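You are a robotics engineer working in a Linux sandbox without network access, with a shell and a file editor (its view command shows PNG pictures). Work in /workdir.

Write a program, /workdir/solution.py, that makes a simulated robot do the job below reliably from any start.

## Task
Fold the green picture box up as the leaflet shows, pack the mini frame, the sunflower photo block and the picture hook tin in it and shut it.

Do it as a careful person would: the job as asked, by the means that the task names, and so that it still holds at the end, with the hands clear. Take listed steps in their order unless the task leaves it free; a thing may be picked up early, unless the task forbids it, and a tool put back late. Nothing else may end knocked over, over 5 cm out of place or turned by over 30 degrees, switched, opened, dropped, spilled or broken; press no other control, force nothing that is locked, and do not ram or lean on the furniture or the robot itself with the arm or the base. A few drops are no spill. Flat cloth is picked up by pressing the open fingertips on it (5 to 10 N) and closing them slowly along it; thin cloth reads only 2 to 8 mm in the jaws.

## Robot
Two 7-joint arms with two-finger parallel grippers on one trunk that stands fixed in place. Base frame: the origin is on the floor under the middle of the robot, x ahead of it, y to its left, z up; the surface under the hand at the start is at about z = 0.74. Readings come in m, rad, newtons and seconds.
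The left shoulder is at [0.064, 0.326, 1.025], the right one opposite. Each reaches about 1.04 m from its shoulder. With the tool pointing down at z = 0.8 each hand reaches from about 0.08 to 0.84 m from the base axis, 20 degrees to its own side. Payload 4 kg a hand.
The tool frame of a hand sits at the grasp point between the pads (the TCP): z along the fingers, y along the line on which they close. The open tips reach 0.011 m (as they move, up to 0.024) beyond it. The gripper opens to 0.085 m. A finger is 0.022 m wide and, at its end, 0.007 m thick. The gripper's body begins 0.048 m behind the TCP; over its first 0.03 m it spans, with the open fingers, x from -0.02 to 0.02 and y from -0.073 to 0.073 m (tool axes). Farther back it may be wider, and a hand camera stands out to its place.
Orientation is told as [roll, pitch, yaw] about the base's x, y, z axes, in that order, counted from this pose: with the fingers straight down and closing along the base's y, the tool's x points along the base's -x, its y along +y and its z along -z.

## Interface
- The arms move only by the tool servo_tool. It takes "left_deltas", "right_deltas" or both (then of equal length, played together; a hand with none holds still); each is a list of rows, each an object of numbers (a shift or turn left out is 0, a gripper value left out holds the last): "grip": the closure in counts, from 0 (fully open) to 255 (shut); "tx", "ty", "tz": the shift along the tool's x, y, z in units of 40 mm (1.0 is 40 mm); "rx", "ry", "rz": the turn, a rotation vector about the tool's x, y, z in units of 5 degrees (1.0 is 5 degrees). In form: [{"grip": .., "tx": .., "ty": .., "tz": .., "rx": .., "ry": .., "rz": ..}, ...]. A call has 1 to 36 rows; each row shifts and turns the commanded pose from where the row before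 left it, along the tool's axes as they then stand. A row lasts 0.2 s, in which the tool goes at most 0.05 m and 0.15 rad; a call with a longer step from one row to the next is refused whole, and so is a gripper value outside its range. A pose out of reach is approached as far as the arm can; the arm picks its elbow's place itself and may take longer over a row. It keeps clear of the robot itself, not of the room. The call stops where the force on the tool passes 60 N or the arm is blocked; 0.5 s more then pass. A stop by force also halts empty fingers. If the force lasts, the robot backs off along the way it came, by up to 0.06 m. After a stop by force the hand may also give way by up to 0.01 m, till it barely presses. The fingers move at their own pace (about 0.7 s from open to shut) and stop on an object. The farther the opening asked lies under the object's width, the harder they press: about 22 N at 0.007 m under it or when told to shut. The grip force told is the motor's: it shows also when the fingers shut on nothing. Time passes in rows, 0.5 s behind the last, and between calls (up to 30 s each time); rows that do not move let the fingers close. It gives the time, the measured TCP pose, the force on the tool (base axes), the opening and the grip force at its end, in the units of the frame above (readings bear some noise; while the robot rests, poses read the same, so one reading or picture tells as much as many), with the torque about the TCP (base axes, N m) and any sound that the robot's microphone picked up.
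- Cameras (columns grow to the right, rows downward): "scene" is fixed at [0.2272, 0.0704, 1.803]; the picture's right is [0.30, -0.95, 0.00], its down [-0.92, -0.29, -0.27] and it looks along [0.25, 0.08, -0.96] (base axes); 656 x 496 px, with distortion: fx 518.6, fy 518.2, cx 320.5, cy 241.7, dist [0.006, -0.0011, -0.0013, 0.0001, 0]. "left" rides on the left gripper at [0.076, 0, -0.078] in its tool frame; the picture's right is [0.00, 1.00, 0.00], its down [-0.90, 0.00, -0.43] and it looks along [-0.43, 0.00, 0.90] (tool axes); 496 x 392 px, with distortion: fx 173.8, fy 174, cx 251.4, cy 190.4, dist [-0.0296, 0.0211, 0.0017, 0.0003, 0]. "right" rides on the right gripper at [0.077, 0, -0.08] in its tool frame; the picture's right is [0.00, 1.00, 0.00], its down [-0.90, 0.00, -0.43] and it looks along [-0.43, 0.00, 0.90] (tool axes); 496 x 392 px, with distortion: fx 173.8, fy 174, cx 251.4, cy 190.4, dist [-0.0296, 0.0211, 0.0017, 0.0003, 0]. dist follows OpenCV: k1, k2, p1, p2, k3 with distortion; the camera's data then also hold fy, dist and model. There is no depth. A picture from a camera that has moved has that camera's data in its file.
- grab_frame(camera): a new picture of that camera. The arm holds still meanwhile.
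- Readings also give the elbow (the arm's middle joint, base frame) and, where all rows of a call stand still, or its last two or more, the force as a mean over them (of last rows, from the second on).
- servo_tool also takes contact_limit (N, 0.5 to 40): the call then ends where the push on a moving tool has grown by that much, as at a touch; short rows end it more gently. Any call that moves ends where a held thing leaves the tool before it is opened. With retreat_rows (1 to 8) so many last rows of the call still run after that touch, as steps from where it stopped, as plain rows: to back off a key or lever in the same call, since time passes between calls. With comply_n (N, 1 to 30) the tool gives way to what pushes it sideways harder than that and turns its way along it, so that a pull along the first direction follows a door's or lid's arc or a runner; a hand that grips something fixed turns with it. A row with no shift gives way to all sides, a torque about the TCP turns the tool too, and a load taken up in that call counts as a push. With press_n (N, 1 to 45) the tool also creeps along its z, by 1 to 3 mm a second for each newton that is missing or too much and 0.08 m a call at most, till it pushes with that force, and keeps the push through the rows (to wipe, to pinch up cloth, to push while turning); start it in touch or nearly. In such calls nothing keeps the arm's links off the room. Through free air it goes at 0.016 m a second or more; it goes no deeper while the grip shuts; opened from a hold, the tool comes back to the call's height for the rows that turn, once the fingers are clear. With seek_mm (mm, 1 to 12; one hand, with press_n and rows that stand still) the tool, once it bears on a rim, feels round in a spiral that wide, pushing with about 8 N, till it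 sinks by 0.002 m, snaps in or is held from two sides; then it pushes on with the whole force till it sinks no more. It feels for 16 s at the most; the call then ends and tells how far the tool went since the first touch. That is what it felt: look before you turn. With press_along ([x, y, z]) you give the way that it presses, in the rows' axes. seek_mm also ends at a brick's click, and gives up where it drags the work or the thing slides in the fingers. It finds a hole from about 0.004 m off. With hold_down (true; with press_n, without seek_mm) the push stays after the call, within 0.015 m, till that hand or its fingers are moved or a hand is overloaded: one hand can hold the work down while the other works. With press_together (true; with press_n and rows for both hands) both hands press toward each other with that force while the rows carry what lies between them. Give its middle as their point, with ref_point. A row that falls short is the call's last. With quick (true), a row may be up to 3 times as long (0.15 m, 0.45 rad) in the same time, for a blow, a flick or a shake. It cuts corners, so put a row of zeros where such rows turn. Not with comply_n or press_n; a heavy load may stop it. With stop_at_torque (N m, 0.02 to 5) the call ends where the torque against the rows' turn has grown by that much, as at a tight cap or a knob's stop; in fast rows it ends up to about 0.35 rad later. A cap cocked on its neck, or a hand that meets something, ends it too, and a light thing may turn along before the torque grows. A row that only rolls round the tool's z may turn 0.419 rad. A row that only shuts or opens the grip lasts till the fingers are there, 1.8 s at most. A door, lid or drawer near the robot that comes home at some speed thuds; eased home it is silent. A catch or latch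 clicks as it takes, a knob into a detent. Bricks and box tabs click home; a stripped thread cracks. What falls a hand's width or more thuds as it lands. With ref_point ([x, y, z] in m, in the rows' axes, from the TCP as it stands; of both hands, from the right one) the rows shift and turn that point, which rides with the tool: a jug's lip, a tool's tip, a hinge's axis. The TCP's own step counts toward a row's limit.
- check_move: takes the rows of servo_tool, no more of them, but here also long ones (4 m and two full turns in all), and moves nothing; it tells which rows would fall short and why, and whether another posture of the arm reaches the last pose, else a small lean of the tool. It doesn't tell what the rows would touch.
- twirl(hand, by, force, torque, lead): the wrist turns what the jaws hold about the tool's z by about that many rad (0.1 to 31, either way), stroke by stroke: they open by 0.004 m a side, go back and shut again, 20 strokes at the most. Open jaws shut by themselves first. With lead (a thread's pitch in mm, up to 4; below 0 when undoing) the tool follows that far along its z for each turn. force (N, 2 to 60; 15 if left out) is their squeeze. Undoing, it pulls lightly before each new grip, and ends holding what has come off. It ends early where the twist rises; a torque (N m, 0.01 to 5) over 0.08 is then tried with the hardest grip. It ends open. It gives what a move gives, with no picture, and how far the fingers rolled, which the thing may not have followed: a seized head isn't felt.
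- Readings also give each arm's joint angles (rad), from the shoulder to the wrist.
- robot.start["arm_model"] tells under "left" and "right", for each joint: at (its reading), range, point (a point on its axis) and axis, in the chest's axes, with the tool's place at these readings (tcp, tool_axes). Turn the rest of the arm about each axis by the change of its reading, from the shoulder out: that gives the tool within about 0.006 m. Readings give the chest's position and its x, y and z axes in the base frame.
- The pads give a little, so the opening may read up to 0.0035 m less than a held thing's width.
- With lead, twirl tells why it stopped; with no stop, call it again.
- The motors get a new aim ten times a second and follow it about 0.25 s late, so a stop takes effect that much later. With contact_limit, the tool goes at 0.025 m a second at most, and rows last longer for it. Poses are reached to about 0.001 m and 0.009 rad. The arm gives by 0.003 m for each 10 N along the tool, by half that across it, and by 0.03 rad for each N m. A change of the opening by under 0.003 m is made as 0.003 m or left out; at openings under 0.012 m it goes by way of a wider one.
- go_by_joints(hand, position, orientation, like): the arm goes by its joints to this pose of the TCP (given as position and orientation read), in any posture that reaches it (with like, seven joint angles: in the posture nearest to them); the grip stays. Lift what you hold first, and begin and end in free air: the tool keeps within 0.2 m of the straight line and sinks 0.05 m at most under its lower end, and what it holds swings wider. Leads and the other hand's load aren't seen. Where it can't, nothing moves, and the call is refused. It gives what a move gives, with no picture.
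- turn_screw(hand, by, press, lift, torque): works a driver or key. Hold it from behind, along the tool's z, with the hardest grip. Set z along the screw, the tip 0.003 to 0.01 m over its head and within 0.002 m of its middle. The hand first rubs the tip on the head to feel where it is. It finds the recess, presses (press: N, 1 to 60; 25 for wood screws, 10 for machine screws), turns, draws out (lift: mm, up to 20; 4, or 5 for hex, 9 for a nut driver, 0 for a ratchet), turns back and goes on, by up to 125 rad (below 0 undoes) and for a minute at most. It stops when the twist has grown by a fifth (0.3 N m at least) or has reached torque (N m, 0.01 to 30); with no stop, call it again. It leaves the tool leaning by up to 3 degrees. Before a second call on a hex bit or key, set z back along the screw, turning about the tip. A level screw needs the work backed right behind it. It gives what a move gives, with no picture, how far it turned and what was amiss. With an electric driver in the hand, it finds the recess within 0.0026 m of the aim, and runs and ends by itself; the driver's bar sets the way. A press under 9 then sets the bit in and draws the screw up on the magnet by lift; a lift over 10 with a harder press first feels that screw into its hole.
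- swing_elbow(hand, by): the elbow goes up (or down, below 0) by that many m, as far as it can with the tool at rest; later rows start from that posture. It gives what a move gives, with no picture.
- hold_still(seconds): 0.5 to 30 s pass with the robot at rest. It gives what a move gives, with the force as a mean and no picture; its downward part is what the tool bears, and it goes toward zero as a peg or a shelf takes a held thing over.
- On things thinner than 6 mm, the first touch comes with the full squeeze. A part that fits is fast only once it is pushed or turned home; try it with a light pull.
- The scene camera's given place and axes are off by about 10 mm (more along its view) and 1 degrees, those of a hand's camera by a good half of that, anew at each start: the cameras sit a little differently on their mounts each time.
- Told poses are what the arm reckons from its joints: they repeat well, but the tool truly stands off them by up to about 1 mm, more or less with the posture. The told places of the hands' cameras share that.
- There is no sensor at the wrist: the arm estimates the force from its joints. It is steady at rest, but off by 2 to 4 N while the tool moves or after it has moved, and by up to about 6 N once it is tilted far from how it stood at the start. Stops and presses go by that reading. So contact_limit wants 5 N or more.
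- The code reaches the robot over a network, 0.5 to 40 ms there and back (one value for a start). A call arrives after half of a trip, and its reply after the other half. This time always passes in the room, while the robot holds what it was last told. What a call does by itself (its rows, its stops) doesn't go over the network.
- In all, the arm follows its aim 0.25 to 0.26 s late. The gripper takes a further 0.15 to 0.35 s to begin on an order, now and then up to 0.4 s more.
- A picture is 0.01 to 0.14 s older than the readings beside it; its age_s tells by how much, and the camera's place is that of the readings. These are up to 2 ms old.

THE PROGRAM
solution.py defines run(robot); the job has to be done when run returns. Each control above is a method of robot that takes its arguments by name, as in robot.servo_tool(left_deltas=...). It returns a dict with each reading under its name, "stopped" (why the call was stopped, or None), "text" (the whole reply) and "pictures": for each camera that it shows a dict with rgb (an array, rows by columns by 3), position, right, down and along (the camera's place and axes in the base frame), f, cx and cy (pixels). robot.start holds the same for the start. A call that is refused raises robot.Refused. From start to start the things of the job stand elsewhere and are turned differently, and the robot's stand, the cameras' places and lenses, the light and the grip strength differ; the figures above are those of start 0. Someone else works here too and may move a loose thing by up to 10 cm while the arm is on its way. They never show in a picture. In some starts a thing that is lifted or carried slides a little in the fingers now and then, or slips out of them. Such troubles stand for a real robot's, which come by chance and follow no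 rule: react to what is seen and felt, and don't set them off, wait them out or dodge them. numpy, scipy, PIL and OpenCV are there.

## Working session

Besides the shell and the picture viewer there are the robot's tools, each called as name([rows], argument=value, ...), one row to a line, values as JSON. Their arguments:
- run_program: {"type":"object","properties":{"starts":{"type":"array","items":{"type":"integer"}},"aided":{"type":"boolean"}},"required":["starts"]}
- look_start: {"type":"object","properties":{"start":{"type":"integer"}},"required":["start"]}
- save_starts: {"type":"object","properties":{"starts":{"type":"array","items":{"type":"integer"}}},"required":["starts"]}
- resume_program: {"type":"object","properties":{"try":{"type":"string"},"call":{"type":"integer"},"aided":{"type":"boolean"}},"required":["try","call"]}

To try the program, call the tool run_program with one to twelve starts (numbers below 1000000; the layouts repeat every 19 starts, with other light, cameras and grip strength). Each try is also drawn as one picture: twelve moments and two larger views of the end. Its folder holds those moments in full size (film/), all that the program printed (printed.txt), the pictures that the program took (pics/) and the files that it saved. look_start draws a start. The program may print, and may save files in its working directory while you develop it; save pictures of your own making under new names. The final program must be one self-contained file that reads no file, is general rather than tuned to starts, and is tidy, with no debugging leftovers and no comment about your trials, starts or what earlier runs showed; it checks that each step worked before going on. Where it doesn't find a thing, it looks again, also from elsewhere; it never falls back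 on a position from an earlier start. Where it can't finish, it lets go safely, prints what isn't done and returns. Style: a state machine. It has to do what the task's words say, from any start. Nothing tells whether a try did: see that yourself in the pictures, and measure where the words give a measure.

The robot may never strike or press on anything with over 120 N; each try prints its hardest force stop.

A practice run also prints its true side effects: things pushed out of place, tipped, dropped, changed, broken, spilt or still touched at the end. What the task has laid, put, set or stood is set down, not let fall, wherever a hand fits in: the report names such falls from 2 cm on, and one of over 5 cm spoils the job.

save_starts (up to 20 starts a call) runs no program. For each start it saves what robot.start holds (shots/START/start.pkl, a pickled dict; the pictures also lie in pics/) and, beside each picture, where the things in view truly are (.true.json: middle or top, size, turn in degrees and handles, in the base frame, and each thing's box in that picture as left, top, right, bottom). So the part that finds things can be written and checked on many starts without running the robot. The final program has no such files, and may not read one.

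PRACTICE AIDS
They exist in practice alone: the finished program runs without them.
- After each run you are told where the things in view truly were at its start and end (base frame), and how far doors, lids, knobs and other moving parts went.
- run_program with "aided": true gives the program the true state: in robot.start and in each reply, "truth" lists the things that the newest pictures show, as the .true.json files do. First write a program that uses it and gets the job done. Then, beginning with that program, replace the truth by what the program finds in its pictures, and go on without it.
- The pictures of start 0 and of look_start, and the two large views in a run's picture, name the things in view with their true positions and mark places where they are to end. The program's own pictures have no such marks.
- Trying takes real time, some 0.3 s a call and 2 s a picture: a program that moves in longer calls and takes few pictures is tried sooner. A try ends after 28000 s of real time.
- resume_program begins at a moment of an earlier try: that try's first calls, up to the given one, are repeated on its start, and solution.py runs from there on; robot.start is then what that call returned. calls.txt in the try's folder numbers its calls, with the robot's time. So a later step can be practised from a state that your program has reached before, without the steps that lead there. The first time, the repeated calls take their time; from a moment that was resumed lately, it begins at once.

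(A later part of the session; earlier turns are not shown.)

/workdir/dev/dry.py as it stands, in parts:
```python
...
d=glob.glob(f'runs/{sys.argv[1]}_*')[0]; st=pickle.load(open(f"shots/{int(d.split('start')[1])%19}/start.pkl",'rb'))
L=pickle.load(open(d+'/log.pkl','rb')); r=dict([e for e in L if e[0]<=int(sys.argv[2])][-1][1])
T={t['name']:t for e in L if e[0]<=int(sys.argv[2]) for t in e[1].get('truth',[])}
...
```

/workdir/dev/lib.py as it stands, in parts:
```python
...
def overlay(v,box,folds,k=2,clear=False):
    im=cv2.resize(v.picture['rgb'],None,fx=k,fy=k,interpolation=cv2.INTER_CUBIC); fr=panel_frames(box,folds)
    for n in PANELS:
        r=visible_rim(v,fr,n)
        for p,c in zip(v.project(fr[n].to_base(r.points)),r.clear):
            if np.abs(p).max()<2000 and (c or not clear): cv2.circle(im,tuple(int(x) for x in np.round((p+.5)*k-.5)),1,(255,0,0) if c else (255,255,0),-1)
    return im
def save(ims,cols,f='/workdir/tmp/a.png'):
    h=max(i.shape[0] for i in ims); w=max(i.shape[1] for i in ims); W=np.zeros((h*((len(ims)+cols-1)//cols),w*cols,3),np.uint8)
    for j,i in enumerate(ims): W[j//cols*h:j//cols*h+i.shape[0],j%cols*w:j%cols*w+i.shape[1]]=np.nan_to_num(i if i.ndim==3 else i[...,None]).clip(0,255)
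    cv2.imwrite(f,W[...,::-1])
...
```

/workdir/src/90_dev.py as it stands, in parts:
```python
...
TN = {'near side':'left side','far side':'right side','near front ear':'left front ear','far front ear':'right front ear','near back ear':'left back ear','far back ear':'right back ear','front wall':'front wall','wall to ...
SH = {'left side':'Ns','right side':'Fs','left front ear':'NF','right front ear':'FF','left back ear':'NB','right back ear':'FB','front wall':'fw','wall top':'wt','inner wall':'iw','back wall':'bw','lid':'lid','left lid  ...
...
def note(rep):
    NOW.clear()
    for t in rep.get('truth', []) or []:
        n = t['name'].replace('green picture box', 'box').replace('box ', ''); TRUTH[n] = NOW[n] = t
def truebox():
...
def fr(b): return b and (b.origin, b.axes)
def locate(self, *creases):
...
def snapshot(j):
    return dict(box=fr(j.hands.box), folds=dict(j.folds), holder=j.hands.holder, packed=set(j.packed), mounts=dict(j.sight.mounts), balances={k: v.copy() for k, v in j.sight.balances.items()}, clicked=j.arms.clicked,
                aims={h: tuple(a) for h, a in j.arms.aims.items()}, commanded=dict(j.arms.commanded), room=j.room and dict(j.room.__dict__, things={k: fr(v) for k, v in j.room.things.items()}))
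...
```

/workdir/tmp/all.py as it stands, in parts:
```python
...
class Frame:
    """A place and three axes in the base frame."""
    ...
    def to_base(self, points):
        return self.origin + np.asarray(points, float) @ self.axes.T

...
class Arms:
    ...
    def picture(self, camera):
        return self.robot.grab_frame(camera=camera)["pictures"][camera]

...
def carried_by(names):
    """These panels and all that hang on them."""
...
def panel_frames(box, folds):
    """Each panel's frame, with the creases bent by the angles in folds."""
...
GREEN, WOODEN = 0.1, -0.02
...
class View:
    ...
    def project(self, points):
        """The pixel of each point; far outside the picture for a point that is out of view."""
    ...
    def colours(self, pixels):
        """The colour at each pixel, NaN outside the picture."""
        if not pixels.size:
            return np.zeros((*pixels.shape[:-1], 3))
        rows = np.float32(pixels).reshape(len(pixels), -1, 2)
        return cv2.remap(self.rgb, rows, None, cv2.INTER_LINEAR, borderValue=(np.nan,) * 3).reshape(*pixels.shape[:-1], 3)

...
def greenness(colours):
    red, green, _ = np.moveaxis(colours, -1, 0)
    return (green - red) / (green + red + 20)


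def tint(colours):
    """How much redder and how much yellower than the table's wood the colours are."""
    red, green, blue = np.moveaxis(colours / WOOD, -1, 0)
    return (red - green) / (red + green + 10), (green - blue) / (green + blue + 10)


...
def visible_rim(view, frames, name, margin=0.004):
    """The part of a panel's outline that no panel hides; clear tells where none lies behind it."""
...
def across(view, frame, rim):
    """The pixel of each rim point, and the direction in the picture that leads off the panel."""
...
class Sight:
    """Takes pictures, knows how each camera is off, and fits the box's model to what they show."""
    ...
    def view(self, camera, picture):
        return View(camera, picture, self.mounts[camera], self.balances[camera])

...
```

```bash
cd /workdir && cat dev/cheat.py dev/dryjob.py dev/fake.py dev/lib.py dev/mont.py dev/res.py; ls runs | tail -20; ls runs/054_start0; df -h . | tail -1
```

```text
CHEAT[0] = True
# plays the whole Job on the fake robot; vision replaced by the expected outcome
exec(open('dev/lib.py').read()); sys.path.insert(0,'dev'); from fake import Fake
REST={'pry_side':('%s side',20),'fold_side':('%s side',85),'squeeze_wing':('%s wing',92)}
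def dry(d):
    S,b,V,P=calibrated(d); T={}
    for f in glob.glob(f"shots/{int(d.split('start')[1])%19}/pics/*.true.json"): T.update({t['name']:t for t in json.load(open(f))['things']})
    th={n:Frame((*T[n]['centre'][:2],.74),rot_z(T[n]['yaw'])) for n in THINGS}
    f=Fake(pickle.load(open(f"shots/{int(d.split('start')[1])%19}/start.pkl",'rb'))); f.lines=False; j=Job(f); places=[]
    def survey():
        for h in (RIGHT,LEFT): j.park(h)
        j.hands.box=b; j.room=Room(V[:9],b,th); f.wall=j.room.wall
        above = TABLE.child((min(b.origin[0] - 0.03, 0.53), b.origin[1], 0), np.eye(3))
        for hand, y, z, lean, az in ((LEFT, 0, 0.18, -15, 90), (LEFT, 0.08, 0.1, 0, 0), (LEFT, 0.18, 0.2, 0, -90),(RIGHT, -0.14, 0.2, 5, -90), (RIGHT, -0.1, 0.1, 15, 0), (RIGHT, -0.12, 0.18, 15, 90)):
            j.arms.travel(hand, above.aim((0, y, z), rot_x(lean) @ down(az), OPEN), 0.1)
        return State.NEAR_SIDE
    def locate(*c):
        p=j.hands.box; k=f'({p.origin[0]:.3f},{p.origin[1]:.3f},{p.yaw:.0f})'
        if k not in places: places.append(k)
        for n in c:
            if 'side' in n and sys._getframe(1).f_code.co_name!='hold': j.folds[n]=85
        return []
    j.survey=survey; j.locate=locate; j.expect=lambda *a:0; j.expect_held=lambda:0; j.sight.look=lambda *a:[]; j.find_things=lambda v,n,k:list(n); j.arms.clicked=True
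    pi=j.put_in
    def put_in(): j.room.things[j.grasp.name]=j.hands.box; return pi()
    j.put_in=put_in; g=j.arms.gap; j.arms.gap=lambda h: max(g(h),.009) if h==RIGHT else g(h)
    j.run(); bad={}
    for r in f.rec:
        m=r['margin'].min(); k=f"{r['where']}.{r['hand'][0]}."; B=r['balls']; w=f.wall-(B[:,1]+B[:,3]).max()
        for c,kk,v in ((m<.1,f"j{r['margin'].argmin()+1}",m),(r['reach']>.728,'far',.735-r['reach']),(r['arms']<-.004,'arms',r['arms']),(w<.025,'wall',w),(r['err']>.004,'err',-r['err'])):
            if c: bad[k+kk]=min(bad.get(k+kk,9),v)
    print(d[5:],f'{j.room.edge:.2f} {f.wall:.2f}',*places,f'{f.t:.0f}s',' '.join(f'{k}={v:.3f}' for k,v in bad.items()),flush=True)
    return f
if __name__=='__main__':
    for d in sorted(sum((glob.glob(f'runs/{a}*') for a in sys.argv[1:]),[])): dry(d)
"""Kinematic stand-in for the robot: min-norm IK, reports limit margins and clearances."""
import sys, numpy as np
from scipy.spatial.transform import Rotation
TD = np.diag([-1.0, 1.0, -1.0])
def rod(a, t):
    K = np.array([[0,-a[2],a[1]],[a[2],0,-a[0]],[-a[1],a[0],0]]); return np.eye(3)+np.sin(t)*K+(1-np.cos(t))*K@K
class Kin:
    def __init__(s, m, chest):
        s.zero = np.array(m['at']); s.low, s.high = np.array(m['range']).T; s.P = np.array(m['point'])+chest
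        A = np.array(m['axis']); s.A = A/np.linalg.norm(A,axis=1,keepdims=True); s.tcp = np.array(m['tcp'])+chest; s.T = np.array(m['tool_axes']).T
        s.K = np.array([[[0,-a[2],a[1]],[a[2],0,-a[0]],[-a[1],a[0],0]] for a in s.A]); s.K2 = s.K@s.K
    def fk(s, q):
        t = q-s.zero; S = np.eye(3)+np.sin(t)[:,None,None]*s.K+(1-np.cos(t))[:,None,None]*s.K2
        R = np.eye(3); d = np.zeros(3); P = np.zeros((7,3)); A = np.zeros((7,3))
        for i in range(7):
            P[i] = R@s.P[i]+d; A[i] = R@s.A[i]; R = R@S[i]; d = P[i]-R@s.P[i]
        p = R@s.tcp+d; r = p-P
        J = np.vstack([A[:,1]*r[:,2]-A[:,2]*r[:,1], A[:,2]*r[:,0]-A[:,0]*r[:,2], A[:,0]*r[:,1]-A[:,1]*r[:,0], A.T])
        return p, R@s.T, J, P
    def ik(s, q, p, R, n=3):
        for _ in range(n):
            t, A, J, _ = s.fk(q); E = R@A.T; e = np.r_[p-t, (E[2,1]-E[1,2])/2, (E[0,2]-E[2,0])/2, (E[1,0]-E[0,1])/2]
            dq = J.T@np.linalg.solve(J@J.T+1e-4*np.eye(6), e); q = np.clip(q+dq/max(1,np.abs(dq).max()/.3), s.low, s.high)
        return q
    def balls(s, q):
        p, R, _, P = s.fk(q); o = []
        for a, b, r in ((P[1],P[3],.055),(P[3],P[5],.048),(P[5],p-R[:,2]*.1,.045)): o += [np.r_[a+t*(b-a), r] for t in np.linspace(0,1,7)]
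        for l, r in (((0,.05,-.06),.025),((0,-.05,-.06),.025),((0,0,-.06),.025),((.077,0,-.09),.03)): o.append(np.r_[p+R@np.array(l), r])
        return np.array(o)
class Fake:
    class Refused(Exception): pass
    def __init__(s, start, reading=None):
        s.start = dict(start); s.start.update(reading or {}); s.t = 0; s.calls = 0
        s.k = {h: Kin(start['arm_model'][h], np.array(start['chest position'])) for h in ('left','right')}
        s.q = {h: np.array(s.start[h+'_joint angles']) for h in s.k}; s.g = {h: s.start[h+'_finger_gap'] for h in s.k}
        s.c = {h: (np.array(s.start[h+'_position']), Rotation.from_euler('xyz', s.start[h+'_orientation']).as_matrix()@TD) for h in s.k}
        s.rec = []; s.wall = .70; s.lines = True
    def where(s):
        f = sys._getframe(1); o = []
        while f:
            if type(f.f_locals.get('self')).__name__ in ('Job','Hands') and f.f_code.co_name not in ('run','<genexpr>'): o.append(f.f_code.co_name+str(f.f_locals.get('side',''))+(f':{f.f_lineno}' if s.lines else ''))
            f = f.f_back
        return '<'.join(o[:2])
    def note(s, h, w):
        k = s.k[h]; q = s.q[h]; p, R, _, P = k.fk(q)
        err = np.linalg.norm(p-s.c[h][0])+.2*np.linalg.norm(R-s.c[h][1])
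        a, b = (s.k[x].balls(s.q[x]) for x in s.k); d = (np.linalg.norm(a[:,None,:3]-b[None,:,:3],axis=2)-a[:,None,3]-b[None,:,3]).min()
        B = a if h == 'left' else b
        s.rec.append(dict(where=w, hand=h, q=q.copy(), err=err, margin=np.minimum(q-k.low, k.high-q), reach=np.linalg.norm(s.c[h][0]-.3095*s.c[h][1][:,2]-P[1]), arms=d, balls=B, p=p, R=R, g=s.g[h]))
    def reply(s):
        s.calls += 1; r = dict(s.start); r.update(stopped=None, text='', t=s.t)
        for h in s.k:
            r[h+'_position'] = s.c[h][0].tolist(); r[h+'_orientation'] = Rotation.from_matrix(s.c[h][1]@TD.T).as_euler('xyz').tolist()
            r[h+'_joint angles'] = s.q[h].tolist(); r[h+'_finger_gap'] = max(s.g[h], .003); r[h+'_force'] = [0,0,1e-3]
        return r
    def servo_tool(s, **a):
        w = s.where(); hs = [h for h in s.k if h+'_deltas' in a]; n = len(a[hs[0]+'_deltas']); s.t += .2*n+.6
        for i in range(n):
            for h in hs:
                r = a[h+'_deltas'][i]; p, R = s.c[h]; sh = np.array([r['tx'],r['ty'],r['tz']])*.04; tu = np.radians(5)*np.array([r['rx'],r['ry'],r['rz']])
                if np.linalg.norm(sh) > .05 or np.linalg.norm(tu) > .15: raise s.Refused('long row '+w)
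                s.c[h] = p+R@sh, R@Rotation.from_rotvec(tu).as_matrix(); s.g[h] = .085*(1-r['grip']/255)
                s.q[h] = s.k[h].ik(s.k[h].ik(s.q[h], p+R@sh/2, R@Rotation.from_rotvec(tu/2).as_matrix(), 1), *s.c[h], 2); s.note(h, w)
        return s.reply()
    def go_by_joints(s, hand, position, orientation, like):
        s.c[hand] = np.array(position), Rotation.from_euler('xyz', orientation).as_matrix()@TD; s.t += 5
        s.q[hand] = s.k[hand].ik(np.array(like), *s.c[hand], 10); s.note(hand, s.where()); return s.reply()
    def swing_elbow(s, hand, by):
        k = s.k[hand]; q = s.q[hand]
        for _ in range(100):
            _, _, J, P = k.fk(q); n = np.linalg.svd(J)[2][-1]*.03
            c = max((k.ik(q+d, *s.c[hand], 2) for d in (n, -n)), key=lambda x: k.fk(x)[3][3,2])
            if k.fk(c)[3][3,2] <= P[3,2]: break
            q = c
        s.q[hand] = q; s.note(hand, s.where()); return s.reply()
    def hold_still(s, seconds): s.t += seconds; return s.reply()
    def grab_frame(s, camera): return s.reply()
    def report(s, limit=.12):
        seen = {}
        for r in s.rec: seen.setdefault((r['where'], r['hand']), []).append(r)
        out = []
        for (w, h), rs in seen.items():
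            m = np.min([r['margin'] for r in rs], 0); e = max(r['err'] for r in rs); d = min(r['arms'] for r in rs); re_ = [r['reach'] for r in rs]
            o = ''
            if e > .006: o += f' err{e:.3f}'
            o += ''.join(f' j{i+1}:{m[i]:.2f}' for i in range(7) if m[i] < limit)
            if max(re_) > .72 or min(re_) < .27: o += f' reach{min(re_):.3f}-{max(re_):.3f}'
            if d < .03: o += f' arms{d:.3f}'
            q = np.array([r['q'] for r in rs]); y = max((r['balls'][:,1]+r['balls'][:,3]).max() for r in rs); z = min((r['balls'][:21,2]-r['balls'][:21,3]).min() for r in rs)
            if y > s.wall-.04: o += f' wall{s.wall-y:.3f}'
            if z < .77: o += f' low{z:.3f}'
            if np.abs(q[:,0]).max() > 1.6 or np.abs(q[:,2]).max() > 1.5: o += f' drift{np.round(q[-1],1).tolist()}'
            if o: out.append(f'{w} {h[0]}{o}')
        return out
import glob,pickle,sys,time,json
exec(compile(''.join(open(f).read() for f in sorted(glob.glob('/workdir/src/[0-8]*.py'))),'/workdir/tmp/all.py','exec'))
open('/workdir/tmp/all.py','w').write(''.join(open(f).read() for f in sorted(glob.glob('/workdir/src/[0-8]*.py'))))
np.set_printoptions(precision=2,suppress=True,linewidth=200)
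POSES=pickle.load(open('/workdir/tmp/poses.pkl','rb'))
def overlay(v,box,folds,k=2,clear=False):
    im=cv2.resize(v.picture['rgb'],None,fx=k,fy=k,interpolation=cv2.INTER_CUBIC); fr=panel_frames(box,folds)
    for n in PANELS:
        r=visible_rim(v,fr,n)
        for p,c in zip(v.project(fr[n].to_base(r.points)),r.clear):
            if np.abs(p).max()<2000 and (c or not clear): cv2.circle(im,tuple(int(x) for x in np.round((p+.5)*k-.5)),1,(255,0,0) if c else (255,255,0),-1)
    return im
def save(ims,cols,f='/workdir/tmp/a.png'):
    h=max(i.shape[0] for i in ims); w=max(i.shape[1] for i in ims); W=np.zeros((h*((len(ims)+cols-1)//cols),w*cols,3),np.uint8)
    for j,i in enumerate(ims): W[j//cols*h:j//cols*h+i.shape[0],j%cols*w:j%cols*w+i.shape[1]]=np.nan_to_num(i if i.ndim==3 else i[...,None]).clip(0,255)
    cv2.imwrite(f,W[...,::-1])
import os
def calibrated(d,n=9):
    P=pickle.load(open(d+'/pics.pkl','rb')); S=Sight(None); f='/workdir/tmp/cal_'+os.path.basename(d)+'.pkl'
    if not os.path.exists(f):
        V=[S.view(p[1],p[3]) for p in P[:n]]
        b,sc=S.search(V[:3],TABLE.child((0.55,0.15,0),np.eye(3)),{},0.28,60); b,_=S.fit(V,b,{},(16,8,4,2),True)
        pickle.dump((S.mounts,b.origin,b.axes),open(f,'wb'))
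    S.mounts,o,a=pickle.load(open(f,'rb'))
    S.balance([S.view(p[1],p[3]) for p in P[:n]],Frame(o,a))
    return S,Frame(o,a),[S.view(p[1],p[3]) for p in P],P
import sys,glob,os
from PIL import Image,ImageDraw
# mont.py run cols [names/filters...]
run=sorted(glob.glob('runs/'+sys.argv[1]+'*'))[-1] if sys.argv[1]!='-' else sorted(glob.glob('runs/*'))[-1]
cols=int(sys.argv[2]); fs=sorted(glob.glob(run+'/pics/*.png')); fs=[f for f in fs if '/000_' not in f]
if len(sys.argv)>3:
    out=[]
    for a in sys.argv[3:]:
        if ':' in a: i,j=a.split(':'); out+=fs[int(i or 0):int(j) if j else None]
        else: out+=[f for f in fs if a in os.path.basename(f)]
    fs=out
w,h=(496,392) if cols>2 else (656,496)
W=Image.new('RGB',(w*cols,h*((len(fs)+cols-1)//cols)))
for j,f in enumerate(fs):
    im=Image.open(f).resize((w,h)); ImageDraw.Draw(im).text((3,3),os.path.basename(f),fill=(255,255,0)); W.paste(im,((j%cols)*w,(j//cols)*h))
W.save('tmp/a.png'); print(run,len(fs))
# res.py RUN STATE [k] : writes tmp/resume.py with the job's state before that state's k-th entry
import sys,glob,pickle,base64,zlib
d=glob.glob(f'runs/{sys.argv[1]}')[0]; S=[s for s in pickle.load(open(d+'/states.pkl','rb')) if s[0]==sys.argv[2]][int((sys.argv[3:] or [0])[0])]
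r=S[2]['room']; r['distances']=r['distances'].clip(-.02,.1).round(3).astype('float16')
open('tmp/resume.py','w').write(f'\nRESUME = {base64.b64encode(zlib.compress(pickle.dumps(S)))!r}\n'); print(d,'call',S[1])
045_start0
046_start0
047_start0
048_start0
049_start0
050_start0
051_start0
052_start0
053_start1
053_start2
053_start3
053_start4
053_start5
053_start6
054_start0
054_start12
054_start14
054_start4
054_start5
054_start9
calls.txt
film
film.png
locs.pkl
log.pkl
pics
pics.pkl
printed.txt
solution.py
states.pkl
trace.txt
/dev/vda        252G  2.4G   79G   3% /
```

```bash
cd /workdir && awk '/== PLACE_TRAY/{p=1} /== CHOOSE/{p=0} /== PLACE_BOX/{p=1} /== SHUT try 1/{p=0} p' runs/054_start0/trace.txt | cut -c1-220
```

```text
== PLACE_TRAY try 0 after call 145
146 360s stand_by:849  |l -1.1,136.8,127.8 F1,-0,0 g85.0
147 362s stand_by:849  |r 0.2,-190.8,130.5 F-1,-0,-1 g85.0
150 LOC 0.5506,0.2189,-10.3 err -0.4,-0.1,0.1 Ns=92/90 Fs=104/90
153 LOC 0.5512,0.2188,-10.2 err 0.3,-0.2,0.2
154 373s drag:973  |r 0.8,-98.0,27.2 F-0,0,-1 g41.0
155 375s drag:974 box=0.551,0.220,0.742,-10,0 iw=89 |r 0.7,-99.4,24.4 F-1,0,-2 g9.7
156 376s drag:977 box=0.527,0.220,0.742,-1,0  |r 0.4,-99.9,25.0 F-2,-1,-0 g9.7
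157 378s drag:979 box=0.526,0.220,0.741,-1,0 wt=90 |r 1.3,-99.7,25.7 F-1,-1,-1 g29.6
158 380s stand_by:849  |r 1.8,-191.7,130.4 F-2,1,-0 g85.0
== NEAR_WING try 0 after call 158
159 382s hold_tray:1485  |l -0.7,227.3,287.9 F2,2,-2 g60.5
160 386s hold:837  |r 1.7,-1.4,17.2 F-3,-0,0 g85.0
161 388s hold:838  |r 0.3,-2.3,7.4 F-3,-4,-18 g85.4
162 389s hold:838  |r -0.5,-2.4,7.6 F-3,-2,-19 g86.2
163 390s hold:838  |r -1.6,-2.1,7.0 F-4,-5,-24 g86.6
166 LOC 0.5275,0.2196,-1.1 err 1.5,-0.4,0.3 bw=0/0 lid=0/-0 Nw=0/0
167 397s take_wing:1012 box=0.526,0.219,0.741,-1,0  |l -123.4,290.6,12.2 F1,-0,-1 g85.0
168 399s catch_edge:854 box=0.526,0.218,0.741,-1,0  |l -122.2,289.7,1.0 F0,-15,-8 g85.4
169 401s take_wing:1019 box=0.526,0.217,0.741,-1,0 bw=6 lid=18 Nw=1 |l -122.6,272.6,86.5 F4,-10,-3 g85.4
170 402s take_wing:1019 bw=0 |l -122.5,221.0,150.8 F5,-7,-7 g85.4
171 404s take_wing:1019 bw=7 |l -120.3,112.5,166.9 F2,-2,-1 g85.0
172 407s take_wing:1021 bw=8 |l -122.6,154.2,156.0 F3,1,-1 g3.1
173 411s take_wing:1025 box=0.526,0.217,0.742,-1,0 bw=82 |l -121.8,102.2,202.7 F3,-5,12 g3.5
174 417s bend_wing:1029 box=0.528,0.218,0.741,-2,0 bw=77 Nw=130 |l -73.1,74.9,203.1 F10,-1,4 g3.9
175 420s bend_wing:1030 
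176 424s bend_wing:1031 bw=47 Nw=75 |l -100.1,100.7,191.6 F-2,2,1 g3.1
177 426s bend_wing:1033 bw=32 lid=27 Nw=74 |l -100.3,100.9,191.4 F-0,0,1 g19.9
178 427s bend_wing:1034  |l -107.0,82.6,222.5 F2,-0,-1 g19.9
179 430s squeeze_wing:1052  |l -151.7,67.6,188.5 F-1,-0,-0 g60.1
180 435s squeeze_wing:1053 box=0.528,0.217,0.741,-1,0 bw=50 |l -112.1,126.7,192.3 F1,-2,-2 g60.1
181 437s squeeze_wing:1055 Nw=78 |l -100.4,127.8,191.2 F3,-1,-0 g37.1
182 438s squeeze_wing:1056 bw=55 lid=34 Nw=110 |l -93.9,122.1,192.8 F4,-1,2 g32.0
183 440s squeeze_wing:1057 box=0.528,0.218,0.741,-1,0 bw=52 lid=37 Nw=130 fl=1 |l -82.3,124.6,192.7 F7,0,-2 g27.3
184 442s squeeze_wing:1058 box=0.529,0.218,0.741,-2,0 Nw=156 fl=-1 |l -75.8,129.5,193.0 F3,-1,-2 g14.8
185 450s squeeze_wing:1059 
186 455s squeeze_wing:1060 bw=34 lid=28 |l -6.9,229.3,287.1 F2,1,0 g60.8
189 LOC 0.5298,0.2179,-1.9 err 0.8,-0.0,0.2 bw=90/34 lid=88/28 Nw=120/156
== FAR_WING try 0 after call 189
190 461s take_wing:1017  |l 120.4,210.8,168.1 F2,-1,-1 g85.0
191 462s take_wing:1019 bw=48 |l 121.1,97.9,192.5 F2,-1,1 g85.0
192 465s take_wing:1021 box=0.528,0.218,0.741,-2,0  |l 123.5,138.4,182.3 F5,2,-0 g2.7
193 467s take_wing:1025 box=0.529,0.218,0.744,-2,2 bw=83 |l 123.1,101.8,201.3 F1,-3,12 g3.1
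194 473s bend_wing:1029 box=0.528,0.218,0.741,-2,0 bw=81 lid=14 Fw=128 |l 75.2,76.1,202.0 F-4,0,5 g3.9
195 477s bend_wing:1030 
196 480s bend_wing:1031 bw=50 Fw=74 |l 100.4,101.7,191.9 F6,-0,-1 g3.1
197 482s bend_wing:1033 bw=36 lid=24 Fw=73 |l 100.9,101.7,191.9 F1,-2,-1 g19.9
198 483s bend_wing:1034  |l 105.7,89.0,223.8 F2,0,0 g19.9
199 486s squeeze_wing:1052  |l 151.7,69.0,188.0 F2,-1,-2 g60.1
200 491s squeeze_wing:1053 bw=52 |l 111.8,128.6,191.2 F0,-2,-1 g60.1
201 493s squeeze_wing:1055 bw=53 Fw=76 |l 99.8,126.0,191.4 F-0,-2,-2 g37.1
202 494s squeeze_wing:1056 box=0.527,0.218,0.741,-2,0 bw=58 lid=31 Fw=108 |l 95.0,121.0,192.3 F-2,-2,1 g32.0
203 496s squeeze_wing:1057 box=0.527,0.218,0.741,-1,0 bw=55 lid=34 Fw=127 fl=0 |l 84.5,123.8,191.9 F-5,-1,2 g27.3
204 498s squeeze_wing:1058 box=0.526,0.219,0.741,-1,0 lid=35 Fw=153 |l 77.6,127.2,192.4 F-4,-1,0 g16.0
205 506s squeeze_wing:1059 Fw=154
206 511s squeeze_wing:1060 bw=38 lid=25 |l 6.8,227.1,286.9 F1,-0,0 g60.1
209 LOC 0.5266,0.2186,-0.7 err 0.6,-0.4,0.2 bw=90/38 lid=88/25 Fw=120/154
== FLAP try 0 after call 209
210 516s bend_flap:1070  |l -1.1,236.0,281.6 F0,-1,-1 g84.6
211 518s bend_flap:1071 bw=39 fl=20 |l -1.0,230.0,221.1 F2,1,1 g3.1
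212 521s bend_flap:1073 lid=42 Nw=88 fl=95 |l -1.1,233.7,192.7 F1,-0,-4 g3.1
213 526s bend_flap:1074 
214 528s bend_flap:1075 bw=31 lid=24 fl=54 |l -0.9,194.8,257.4 F0,-1,-0 g19.9
215 530s bend_flap:1076  |l -1.3,227.1,285.4 F2,-1,-1 g60.1
218 LOC 0.5265,0.2182,-0.8 err 0.5,-0.8,0.1 bw=90/31 lid=88/24 fl=76/54
219 536s release:844  |r 1.5,-0.3,8.1 F-3,1,-1 g85.0
220 537s release:844  |r 1.6,-0.1,98.2 F-3,-1,2 g85.0
221 541s stand_by:849 Fw=86 |r 1.6,-190.7,131.4 F-1,-0,0 g85.0
222 546s park:1351  |l -148.4,158.6,312.0 F1,1,0 g60.1
== PLACE_BOX try 0 after call 293
294 680s stand_by:849  |r 1.8,-189.0,129.9 F-3,0,-1 g85.0
297 LOC 0.5269,0.2191,-0.7 err 0.9,1.2,0.5
== SHUT try 0 after call 297
300 LOC 0.5270,0.2189,-0.7 err 0.9,0.9,0.5
301 686s shut_lid:1093  |r 1.4,-128.0,24.7 F-2,-1,0 g85.0
302 687s shut_lid:1094 box=0.526,0.220,0.741,-1,0 bw=30 |r 0.9,-112.8,24.3 F-2,1,-0 g85.0
303 691s shut_lid:1095  |l 0.4,249.9,290.7 F2,0,0 g19.5
304 693s shut_lid:1096 box=0.532,0.204,0.742,-1,0 bw=6 lid=39 fl=46 |l -1.4,280.1,137.5 F2,-2,-1 g19.9
   >> stops so far: 1, the hardest at 76 N  
   >> stopped in row 8 (left hand): the force on the tool passed its limit at 76 N (the readings are from after the stop); the commanded pose is now the measured one [-0.585, 0.73, -0.026, 1.375, -0.386, 1.278, 0.712] 
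!! stopped in row 8 (left hand): the force on the tool passed its limit at 76 N (the readings are from after the stop); the commanded pose is now the measured one
305 695s let_go:1310 box=0.532,0.204,0.741,-1,0 bw=11 lid=29 fl=45 |l 0.5,279.3,142.4 F0,0,-2 g45.2
   >> stops so far: 1, the hardest at 76 N  
306 696s let_go:1311 lid=19 |l -0.4,280.1,252.7 F2,-2,-0 g45.2
   >> stops so far: 1, the hardest at 76 N  
307 698s let_go:1310  |r -0.6,-113.0,23.0 F-2,0,0 g85.0
   >> stops so far: 1, the hardest at 76 N  
308 699s let_go:1311  |r -0.2,-113.9,134.1 F-1,1,1 g85.0
   >> stops so far: 1, the hardest at 76 N  
```

View /workdir/runs/054_start0/film.png

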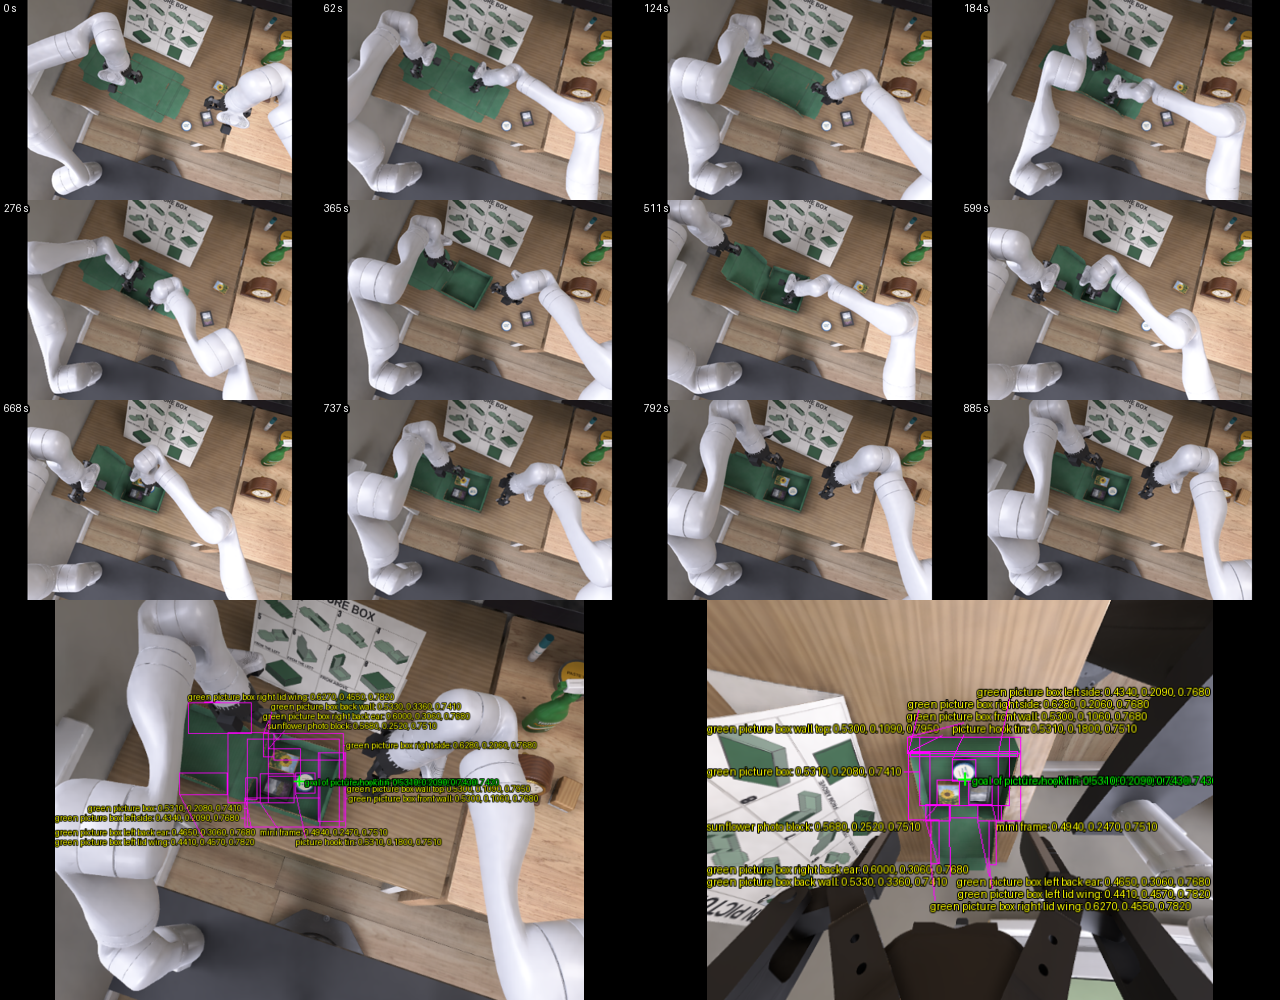

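```bash
cd /workdir && cat > dev/locs.py <<'EOF'
# loads the recorded locate() calls with views and best-known true folds
exec(open('/workdir/dev/lib.py').read())
exec(''.join(l for l in open('/workdir/src/90_dev.py') if l.startswith(('TN =','SH ='))))
def cases(d):
    P=pickle.load(open(d+'/pics.pkl','rb')); L=pickle.load(open(d+'/locs.pkl','rb')); ST=pickle.load(open(d+'/states.pkl','rb')); LOG=pickle.load(open(d+'/log.pkl','rb'))
    S=Sight(None); S.mounts=ST[-1][2]['mounts']; S.balances=ST[-1][2]['balances']
    tl=[(p[0],{k:v['now'] for k,v in p[4].items() if 'now' in v}) for p in P]+[(l[0],{t['name'].replace('green picture box ',''):t['now'] for t in l[1].get('truth',[]) or [] if 'now' in t}) for l in LOG]
    tl.sort(key=lambda e:e[0])
    for l in L:
        ps=P[l['pics'][0]:l['pics'][1]]; c0=ps[0][0]; tf={}; fresh=set()
        for k,v in TN.items():
            now=[t[v] for c,t in tl if c0<=c<=l['call'] and v in t]; nxt=[t[v] for c,t in tl if c>l['call'] and v in t]; prv=[t[v] for c,t in tl if c<c0 and v in t]
            if now: tf[k]=now[-1]; fresh.add(k)
            elif prv and (prv[-1]<110 or not nxt): tf[k]=prv[-1]
            else: tf[k]=nxt[0] if nxt else 0
        yield dict(l,views=[S.view(p[1],p[3]) for p in ps],tf=tf,fresh=fresh,S=S,run=os.path.basename(d),state=[s[0] for s in ST if s[1]<l['call']][-1],readings=ps[0][5])
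if __name__=='__main__' and len(sys.argv)>1 and sys.argv[0].endswith('locs.py'):
    for d in sorted(glob.glob('runs/'+sys.argv[1]+'*')):
        for c in cases(d):
            n=list(dict.fromkeys(sum((x if isinstance(x,tuple) else (x,) for x in c['creases']),())))
            if n: print(c['run'],c['call'],c['state'],' '.join(f"{SH[TN[k]]}={c['after'][1][k]:.0f}/{c['tf'][k]:.0f}{'' if k in c['fresh'] else '?'}" for k in n))
EOF
python3 dev/locs.py 054 | awk '{k=$1; $1=""; a[k]=a[k] ";" $0} END{for(k in a) print k, a[k]}'
```

```text
054_start0 ; 25 NEAR_SIDE Ns=2/0; 33 NEAR_SIDE Ns=10/16; 40 NEAR_SIDE Ns=86/86; 54 FAR_SIDE Fs=0/0; 62 FAR_SIDE Fs=14/13; 69 FAR_SIDE Fs=86/85; 77 BACK_EARS Fs=76/75 FB=90/89; 85 BACK_EARS Ns=86/78 NB=90/91; 95 FRONT_EARS fw=0/0 wt=0/-0 iw=0/-0; 103 FRONT_EARS Fs=78/78 FF=88/86; 111 FRONT_EARS Ns=82/80 NF=86/87; 120 FRONT_WALL fw=94/39; 150 PLACE_TRAY Ns=92/90 Fs=104/90; 166 NEAR_WING bw=0/0 lid=0/-0 Nw=0/0; 189 NEAR_WING bw=90/34 lid=88/28 Nw=120/88?; 209 FAR_WING bw=90/38 lid=88/25 Fw=120/86?; 218 FLAP bw=90/31 lid=88/24 fl=76/54; 330 SHUT lid=88/12; 356 SHUT lid=88/12; 382 SHUT lid=88/12; 408 SHUT lid=88/11
054_start12 ; 25 NEAR_SIDE Ns=0/0; 33 NEAR_SIDE Ns=10/14; 40 NEAR_SIDE Ns=88/86; 69 FAR_SIDE Fs=0/0; 77 FAR_SIDE Fs=14/14; 84 FAR_SIDE Fs=84/85; 92 BACK_EARS Fs=76/78 FB=88/88; 100 BACK_EARS Ns=78/78 NB=94/92; 110 FRONT_EARS fw=0/0 wt=0/-0 iw=0/-0; 118 FRONT_EARS Fs=80/79 FF=86/85; 126 FRONT_EARS Ns=82/81 NF=88/87; 135 FRONT_WALL fw=90/38; 168 PLACE_TRAY Ns=88/89 Fs=88/89; 184 NEAR_WING bw=0/0 lid=0/-0 Nw=0/0; 207 NEAR_WING bw=90/32 lid=88/29 Nw=120/91?; 227 FAR_WING bw=90/37 lid=88/21 Fw=120/90?; 236 FLAP bw=90/31 lid=88/20 fl=42/54; 328 SHUT lid=88/11; 354 SHUT lid=88/11; 380 SHUT lid=88/11; 406 SHUT lid=88/11; 432 SHUT lid=88/11
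054_start14 ; 25 NEAR_SIDE Ns=0/0; 33 NEAR_SIDE Ns=10/14; 40 NEAR_SIDE Ns=86/87; 59 FAR_SIDE Fs=2/0; 67 FAR_SIDE Fs=14/12; 74 FAR_SIDE Fs=86/86; 82 BACK_EARS Fs=78/78 FB=90/90; 90 BACK_EARS Ns=80/79 NB=92/91; 100 FRONT_EARS fw=0/0 wt=0/-0 iw=0/-0; 108 FRONT_EARS Fs=82/81 FF=86/86; 122 FRONT_EARS fw=0/0 wt=0/-0 iw=0/-0; 130 FRONT_EARS Ns=80/81 NF=88/87; 139 FRONT_WALL fw=40/38; 168 PLACE_TRAY Ns=90/90 Fs=90/90; 179 NEAR_WING bw=0/0 lid=0/-0 Nw=0/0; 202 NEAR_WING bw=32/33 lid=32/31 Nw=86/88?; 222 FAR_WING bw=90/37 lid=88/28 Fw=120/90?; 231 FLAP bw=90/30 lid=88/26 fl=40/54; 329 SHUT lid=88/13; 355 SHUT lid=88/13; 381 SHUT lid=88/13; 407 SHUT lid=88/12
054_start9 ; 25 NEAR_SIDE Ns=0/0; 33 NEAR_SIDE Ns=16/14; 40 NEAR_SIDE Ns=88/87; 60 FAR_SIDE Fs=0/0; 68 FAR_SIDE Fs=10/14; 75 FAR_SIDE Fs=84/86; 83 BACK_EARS Fs=78/78 FB=92/91; 91 BACK_EARS Ns=78/79 NB=92/92; 101 FRONT_EARS fw=0/0 wt=0/-0 iw=0/-0; 109 FRONT_EARS Fs=80/79 FF=84/86; 117 FRONT_EARS Ns=82/81 NF=88/87; 126 FRONT_WALL fw=90/38; 157 PLACE_TRAY Ns=90/89 Fs=88/89; 173 NEAR_WING bw=0/0 lid=0/-0 Nw=0/0?; 196 NEAR_WING bw=32/34 lid=30/28 Nw=90/90?; 216 FAR_WING bw=90/32 lid=88/16? Fw=120/74; 227 FAR_WING bw=90/31 lid=88/14 Fw=120/73; 238 FAR_WING bw=90/30 lid=88/13 Fw=120/74?; 251 FAR_WING bw=24/30 lid=22/13 Fw=56/74?; 262 FAR_WING bw=90/30 lid=88/13 Fw=120/74?; 273 FAR_WING bw=90/31 lid=88/14 Fw=120/74?; 284 FAR_WING bw=90/31 lid=88/13 Fw=120/74?; 297 FAR_WING bw=24/31 lid=22/13 Fw=62/74?; 308 FAR_WING bw=90/30 lid=88/13 Fw=120/74?; 319 FAR_WING bw=90/32 lid=88/13 Fw=120/74?; 330 FAR_WING bw=90/31 lid=88/14 Fw=120/74?; 343 FAR_WING bw=24/31 lid=22/13 Fw=60/74?; 354 FAR_WING bw=90/30 lid=88/13 Fw=120/73; 365 FAR_WING bw=90/31 lid=88/14 Fw=120/74?; 376 FAR_WING bw=90/31 lid=88/13 Fw=120/74?; 389 FAR_WING bw=24/31 lid=22/13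 Fw=60/74?; 400 FAR_WING bw=90/30 lid=90/13 Fw=120/74?; 411 FAR_WING bw=90/31 lid=90/13 Fw=120/74?; 422 FAR_WING bw=90/30 lid=88/14 Fw=120/74?
```

```bash
cd /workdir && cat > tmp/ev.py <<'EOF'
import sys; ARGS=sys.argv[1:]; sys.argv=sys.argv[:1]
exec(open('/workdir/dev/locs.py').read())
import copy
def without(view, frames, names):
    v=copy.copy(view); v.rgb=view.rgb.copy(); mask=np.zeros(v.rgb.shape[:2],np.uint8)
    for name in names:
        rim=visible_rim(view,frames,name); t=0.003*np.cross(rim.normals,(0,0,1))
        ends=np.stack([view.project(frames[name].to_base(rim.points+s*t)) for s in (-1,1)],axis=1)
        ends=ends[(np.abs(ends)<1e3).all(axis=(1,2))]
        cv2.polylines(mask,np.int32(ends.round()),False,1,3)
    v.mask=mask
    return v
def parts(view, frames, name):
    rim = visible_rim(view, frames, name)
    if not len(rim.points): return np.zeros(7)
    pixels, directions = across(view, frames[name], rim)
    distances = np.linalg.norm(frames[name].to_base(rim.points) - view.eye.origin, axis=1, keepdims=True)
    slack = directions * (2 + 0.0015 * view.picture["f"] / distances)
    px=pixels[:, None] + np.linspace(-1, 1, 9)[:, None] * slack[:, None]
    col=view.colours(px); green = greenness(col); ok=np.isfinite(green).all(axis=1)
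    ex=cv2.remap(view.mask,np.float32(px),None,cv2.INTER_NEAREST).any(axis=1)
    e=np.nan_to_num(np.clip((green[:, 0] - green.min(axis=1) - 0.06) / 0.12, 0, 1)); g=(green[:,0]>GREEN)&ok
    wood=ok&(np.hypot(*tint(col[:,0]))<0.06)
    return np.array([(e*g*~ex).sum(),(e*g*ex).sum(),((1-e)*g*rim.clear).sum(),((1-e)*g*~rim.clear).sum(),(wood&rim.clear).sum(),(ok&~g&~wood&rim.clear).sum(),(ok&~g&~rim.clear).sum()])
out=[]
for d in sorted(glob.glob('runs/'+ARGS[0]+'*')):
    seen=Counter()
    for c in cases(d):
        seen[c['state']]+=1
        if not c['creases'] or seen[c['state']]>3: continue
        box=Frame(*c['after'][0]); groups=[x if isinstance(x,tuple) else (x,) for x in c['creases']]
        unsure=carried_by(sum(groups,())); folds=dict(c['before'][1]); fr=panel_frames(box,folds); fr={k:v for k,v in fr.items() if k not in unsure}
        V=[without(v,fr,fr) for v in c['views']]
        for g in groups:
            A=np.arange(0,121,2); T=[]
            for a in A:
                f=panel_frames(box,{**folds,**dict.fromkeys(g,a)}); T.append([sum(parts(v,f,n) for n in carried_by(g)) for v in V])
            t=np.mean([c['tf'][k] for k in g]); out.append((c['run'],c['call'],g,t,np.array(T))); folds.update({k:c['tf'][k] for k in g})
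pickle.dump(out,open('tmp/ev.pkl','wb'))
EOF
time python3 tmp/ev.py 054
cat > tmp/ev2.py <<'EOF'
import pickle,numpy as np
O=pickle.load(open('tmp/ev.pkl','rb'))
for w in [(1,1,0,0,0,0,0),(1,0,0,0,0,0,0),(1,0,-.5,0,-.5,0,0),(1,0,-.5,-.1,-.5,-.1,-.1),(1,.3,-.5,-.1,-.5,-.1,-.1),(1,.3,-.5,-.2,-1,-.2,-.2),(1,.5,-.5,-.2,-1,-.2,-.2),(1,.3,-.3,-.3,-.3,-.3,-.3),(1,.2,-.2,-.2,-.2,-.2,-.2),(1,0,-.15,-.15,-.15,-.15,-.15)]:
    bad=[];E=[]
    for r,c,g,t,T in O:
        s=(T@np.array(w)).sum(1); s=np.convolve(np.pad(s,1,'edge'),(.25,.5,.25),'valid'); a=2*s.argmax(); E.append(min(abs(a-t),10))
        if abs(a-t)>5.5: bad.append(f"{r[9:]}.{c}.{g[0].replace(' ','')}={a}/{t:.0f}")
    print(w,f'{np.mean(E):.2f}',len(bad),' '.join(bad[:14]))
EOF
python3 tmp/ev2.py
```

```text
(1, 1, 0, 0, 0, 0, 0) 2.37 23 0.33.nearside=10/16 0.85.nearside=86/78 0.120.frontwall=94/39 0.150.farside=104/90 0.189.backwall=90/31 0.209.backwall=90/31 0.218.backwall=90/27 0.330.lid=88/12 12.135.frontwall=90/38 12.207.backwall=90/31 12.207.nearwing=100/91 12.227.backwall=90/29 12.236.backwall=90/26 12.328.lid=88/11
(1, 0, 0, 0, 0, 0, 0) 1.37 6 0.85.nearside=12/78 0.330.lid=54/12 12.207.nearwing=100/91 12.328.lid=48/11 14.329.lid=40/13 9.238.farwing=64/74
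(1, 0, -0.5, 0, -0.5, 0, 0) 1.30 5 0.330.lid=98/12 12.207.nearwing=100/91 12.328.lid=104/11 14.329.lid=102/13 9.238.farwing=64/74
(1, 0, -0.5, -0.1, -0.5, -0.1, -0.1) 1.52 8 0.218.backwall=38/27 0.330.lid=92/12 12.207.nearwing=100/91 12.328.lid=94/11 14.40.nearside=96/87 14.329.lid=90/13 9.40.nearside=100/87 9.238.farwing=64/74
(1, 0.3, -0.5, -0.1, -0.5, -0.1, -0.1) 1.46 7 0.218.backwall=90/27 0.330.lid=88/12 12.207.nearwing=100/91 12.328.lid=88/11 14.231.backwall=92/28 14.329.lid=88/13 9.238.farwing=64/74
(1, 0.3, -0.5, -0.2, -1, -0.2, -0.2) 1.78 12 0.40.nearside=98/86 0.218.backwall=90/27 0.330.lid=90/12 12.40.nearside=100/86 12.84.farside=98/85 12.207.nearwing=100/91 12.328.lid=88/11 14.40.nearside=96/87 14.231.backwall=92/28 14.329.lid=88/13 9.40.nearside=98/87 9.238.farwing=64/74
(1, 0.5, -0.5, -0.2, -1, -0.2, -0.2) 1.81 13 0.40.nearside=98/86 0.218.backwall=90/27 0.330.lid=88/12 12.40.nearside=100/86 12.84.farside=98/85 12.207.nearwing=100/91 12.236.backwall=92/26 12.328.lid=88/11 14.40.nearside=96/87 14.231.backwall=92/28 14.329.lid=88/13 9.40.nearside=98/87 9.238.farwing=64/74
(1, 0.3, -0.3, -0.3, -0.3, -0.3, -0.3) 2.06 16 0.218.backwall=90/27 0.330.lid=90/12 12.40.nearside=100/86 12.84.farside=98/85 12.207.nearwing=100/91 12.236.backwall=92/26 12.328.lid=88/11 14.25.nearside=6/0 14.40.nearside=96/87 14.231.backwall=90/28 14.231.lid=42/26 14.329.lid=88/13 9.40.nearside=98/87 9.101.frontwall=60/0
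(1, 0.2, -0.2, -0.2, -0.2, -0.2, -0.2) 1.79 12 0.218.backwall=90/27 0.330.lid=90/12 12.40.nearside=100/86 12.84.farside=98/85 12.207.nearwing=100/91 12.328.lid=88/11 14.40.nearside=96/87 14.231.backwall=36/28 14.231.lid=42/26 14.329.lid=88/13 9.40.nearside=98/87 9.238.farwing=64/74
(1, 0, -0.15, -0.15, -0.15, -0.15, -0.15) 1.45 7 0.330.lid=90/12 12.84.farside=98/85 12.207.nearwing=100/91 12.328.lid=92/11 14.231.backwall=34/28 14.329.lid=120/13 9.238.farwing=64/74
real	1m51.876s
user	1m51.578s
sys	0m0.408s
```

```bash
cd /workdir && awk '/== NEAR_WING/{p=1} /^228/{p=0} p' runs/054_start9/trace.txt | cut -c1-170 | grep -v "^[0-9]* [0-9]*s [a-z_]*:[0-9]* $" | tail -42
cat > tmp/v.py <<'EOF'
import sys; ARGS=sys.argv[1:]; sys.argv=sys.argv[:1]
exec(open('/workdir/dev/locs.py').read())
ims=[]
for a in ARGS:
    r,call=a.split(':'); c=[c for c in cases('runs/'+r) if c['call']==int(call)][0]
    ims+=[cv2.resize(overlay(v,Frame(*c['after'][0]),c['tf']),(656,496),interpolation=cv2.INTER_AREA) for v in c['views']]
save(ims,3)
EOF
python3 tmp/v.py 054_start12:207 054_start9:238
```

```text
179 416s take_wing:1021 bw=8 Nw=-1 |l -123.2,157.2,158.7 F3,1,-2 g3.3
180 420s take_wing:1025 box=0.469,0.142,0.743,0,1 bw=79 |l -122.5,106.8,206.8 F2,-2,13 g2.9
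181 426s bend_wing:1029 box=0.470,0.142,0.742,0,0 bw=75 lid=20 Nw=129 |l -72.7,80.8,205.4 F5,-1,6 g3.5
183 433s bend_wing:1031 box=0.470,0.142,0.741,0,0 bw=49 Nw=75 |l -99.5,109.7,196.5 F-3,-2,-5 g2.9
184 435s bend_wing:1033 bw=32 lid=26 Nw=73 |l -99.9,109.8,196.4 F-0,-1,-2 g20.0
185 437s bend_wing:1034  |l -106.2,89.4,225.0 F-1,-1,0 g20.0
186 440s squeeze_wing:1052  |l -151.0,74.3,191.2 F1,-0,0 g60.1
187 445s squeeze_wing:1053 bw=48 |l -110.3,132.0,195.0 F2,-1,0 g60.1
188 447s squeeze_wing:1055 bw=49 Nw=79 |l -98.4,131.8,193.7 F2,-0,-1 g36.7
189 448s squeeze_wing:1056 bw=54 lid=34 Nw=112 |l -93.0,126.8,195.5 F4,0,2 g31.9
190 450s squeeze_wing:1057 box=0.471,0.142,0.741,0,0 bw=53 Nw=132 |l -83.0,130.2,194.7 F6,1,2 g25.3
191 451s squeeze_wing:1058 box=0.472,0.143,0.741,-1,0 bw=51 lid=38 Nw=152 |l -78.7,132.3,194.3 F8,1,1 g15.6
192 460s squeeze_wing:1059 box=0.473,0.143,0.741,-2,0 
193 465s squeeze_wing:1060 box=0.472,0.143,0.741,-1,0 bw=34 lid=28 fl=-1 |l -6.0,231.9,290.5 F2,0,-2 g60.5
196 LOC 0.4712,0.1428,-1.4 err -0.8,-0.2,-0.1 bw=32/34 lid=30/28 Nw=90/152
== FAR_WING try 0 after call 196
197 471s take_wing:1017 box=0.472,0.142,0.741,-1,0  |l 120.1,213.0,170.3 F1,1,-3 g85.1
198 473s take_wing:1019 bw=48 |l 119.1,99.2,195.1 F2,0,-2 g85.1
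199 475s take_wing:1021  |l 121.5,139.1,185.3 F-0,3,-2 g2.9
200 478s take_wing:1025 box=0.472,0.142,0.744,-1,2 bw=82 |l 121.2,103.5,204.3 F0,-1,12 g2.9
201 484s bend_wing:1029 box=0.471,0.142,0.743,-1,1 bw=77 lid=18 Fw=130 |l 72.5,78.9,203.9 F-6,-2,6 g3.5
203 490s bend_wing:1031 box=0.471,0.141,0.741,-1,0 bw=57 Fw=75 |l 99.1,109.8,198.1 F0,-2,-6 g3.3
204 493s bend_wing:1033 bw=34 lid=16 Fw=74 |l 98.9,107.7,199.9 F-1,0,-1 g20.0
205 495s bend_wing:1034  |l 104.6,92.0,227.1 F-0,-2,0 g20.0
206 498s squeeze_wing:1052  |l 150.2,71.1,190.1 F2,1,-2 g60.1
207 503s squeeze_wing:1053 box=0.466,0.144,0.741,2,0 bw=54 |l 123.3,121.7,194.1 F-1,1,-0 g60.5
208 505s squeeze_wing:1055 bw=58 Fw=80 |l 111.5,121.5,192.8 F-4,1,1 g37.6
209 506s squeeze_wing:1056 bw=56 Fw=90 |l 103.1,116.4,194.6 F-1,1,-1 g31.7
210 507s squeeze_wing:1057 box=0.464,0.145,0.741,3,0 Fw=107 |l 98.5,117.9,195.6 F-9,2,-3 g24.9
211 509s squeeze_wing:1058 box=0.461,0.147,0.741,5,0 bw=57 Fw=110 |l 98.1,119.8,195.7 F-9,-1,-0 g14.1
212 517s squeeze_wing:1059 box=0.460,0.147,0.741,5,0 Fw=109
213 522s squeeze_wing:1060 box=0.461,0.147,0.741,5,0 bw=32 Fw=74 |l 35.7,224.5,289.2 F-0,1,-0 g60.5
216 LOC 0.4603,0.1466,4.6 err -0.8,-0.4,-0.5 bw=90/32 lid=88/16 Fw=120/74
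217 528s squeeze_wing:1052  |l 149.9,69.1,188.9 F2,0,-2 g60.5
218 533s squeeze_wing:1053 box=0.457,0.149,0.741,9,0 bw=49 Fw=90 fl=-5 |l 126.1,118.8,195.1 F-7,-2,-2 g60.1
219 535s squeeze_wing:1055 bw=51 fl=-1 |l 111.2,118.6,193.0 F-2,1,0 g37.6
220 536s squeeze_wing:1056  |l 102.3,113.8,194.6 F-0,-1,1 g31.7
221 538s squeeze_wing:1057 Fw=116 |l 93.6,117.6,195.2 F-6,-0,-1 g24.9
222 539s squeeze_wing:1058 lid=29 Fw=119 |l 83.6,124.9,194.6 F-2,-0,-2 g10.8
224 552s squeeze_wing:1060 box=0.458,0.149,0.741,8,0 bw=31 lid=14 |l 16.7,227.7,288.1 F-1,-1,0 g60.1
226 pic left Fw=73
227 LOC 0.4572,0.1485,7.9 err -0.9,-0.4,-0.4 bw=90/31 lid=88/14 Fw=120/73
```

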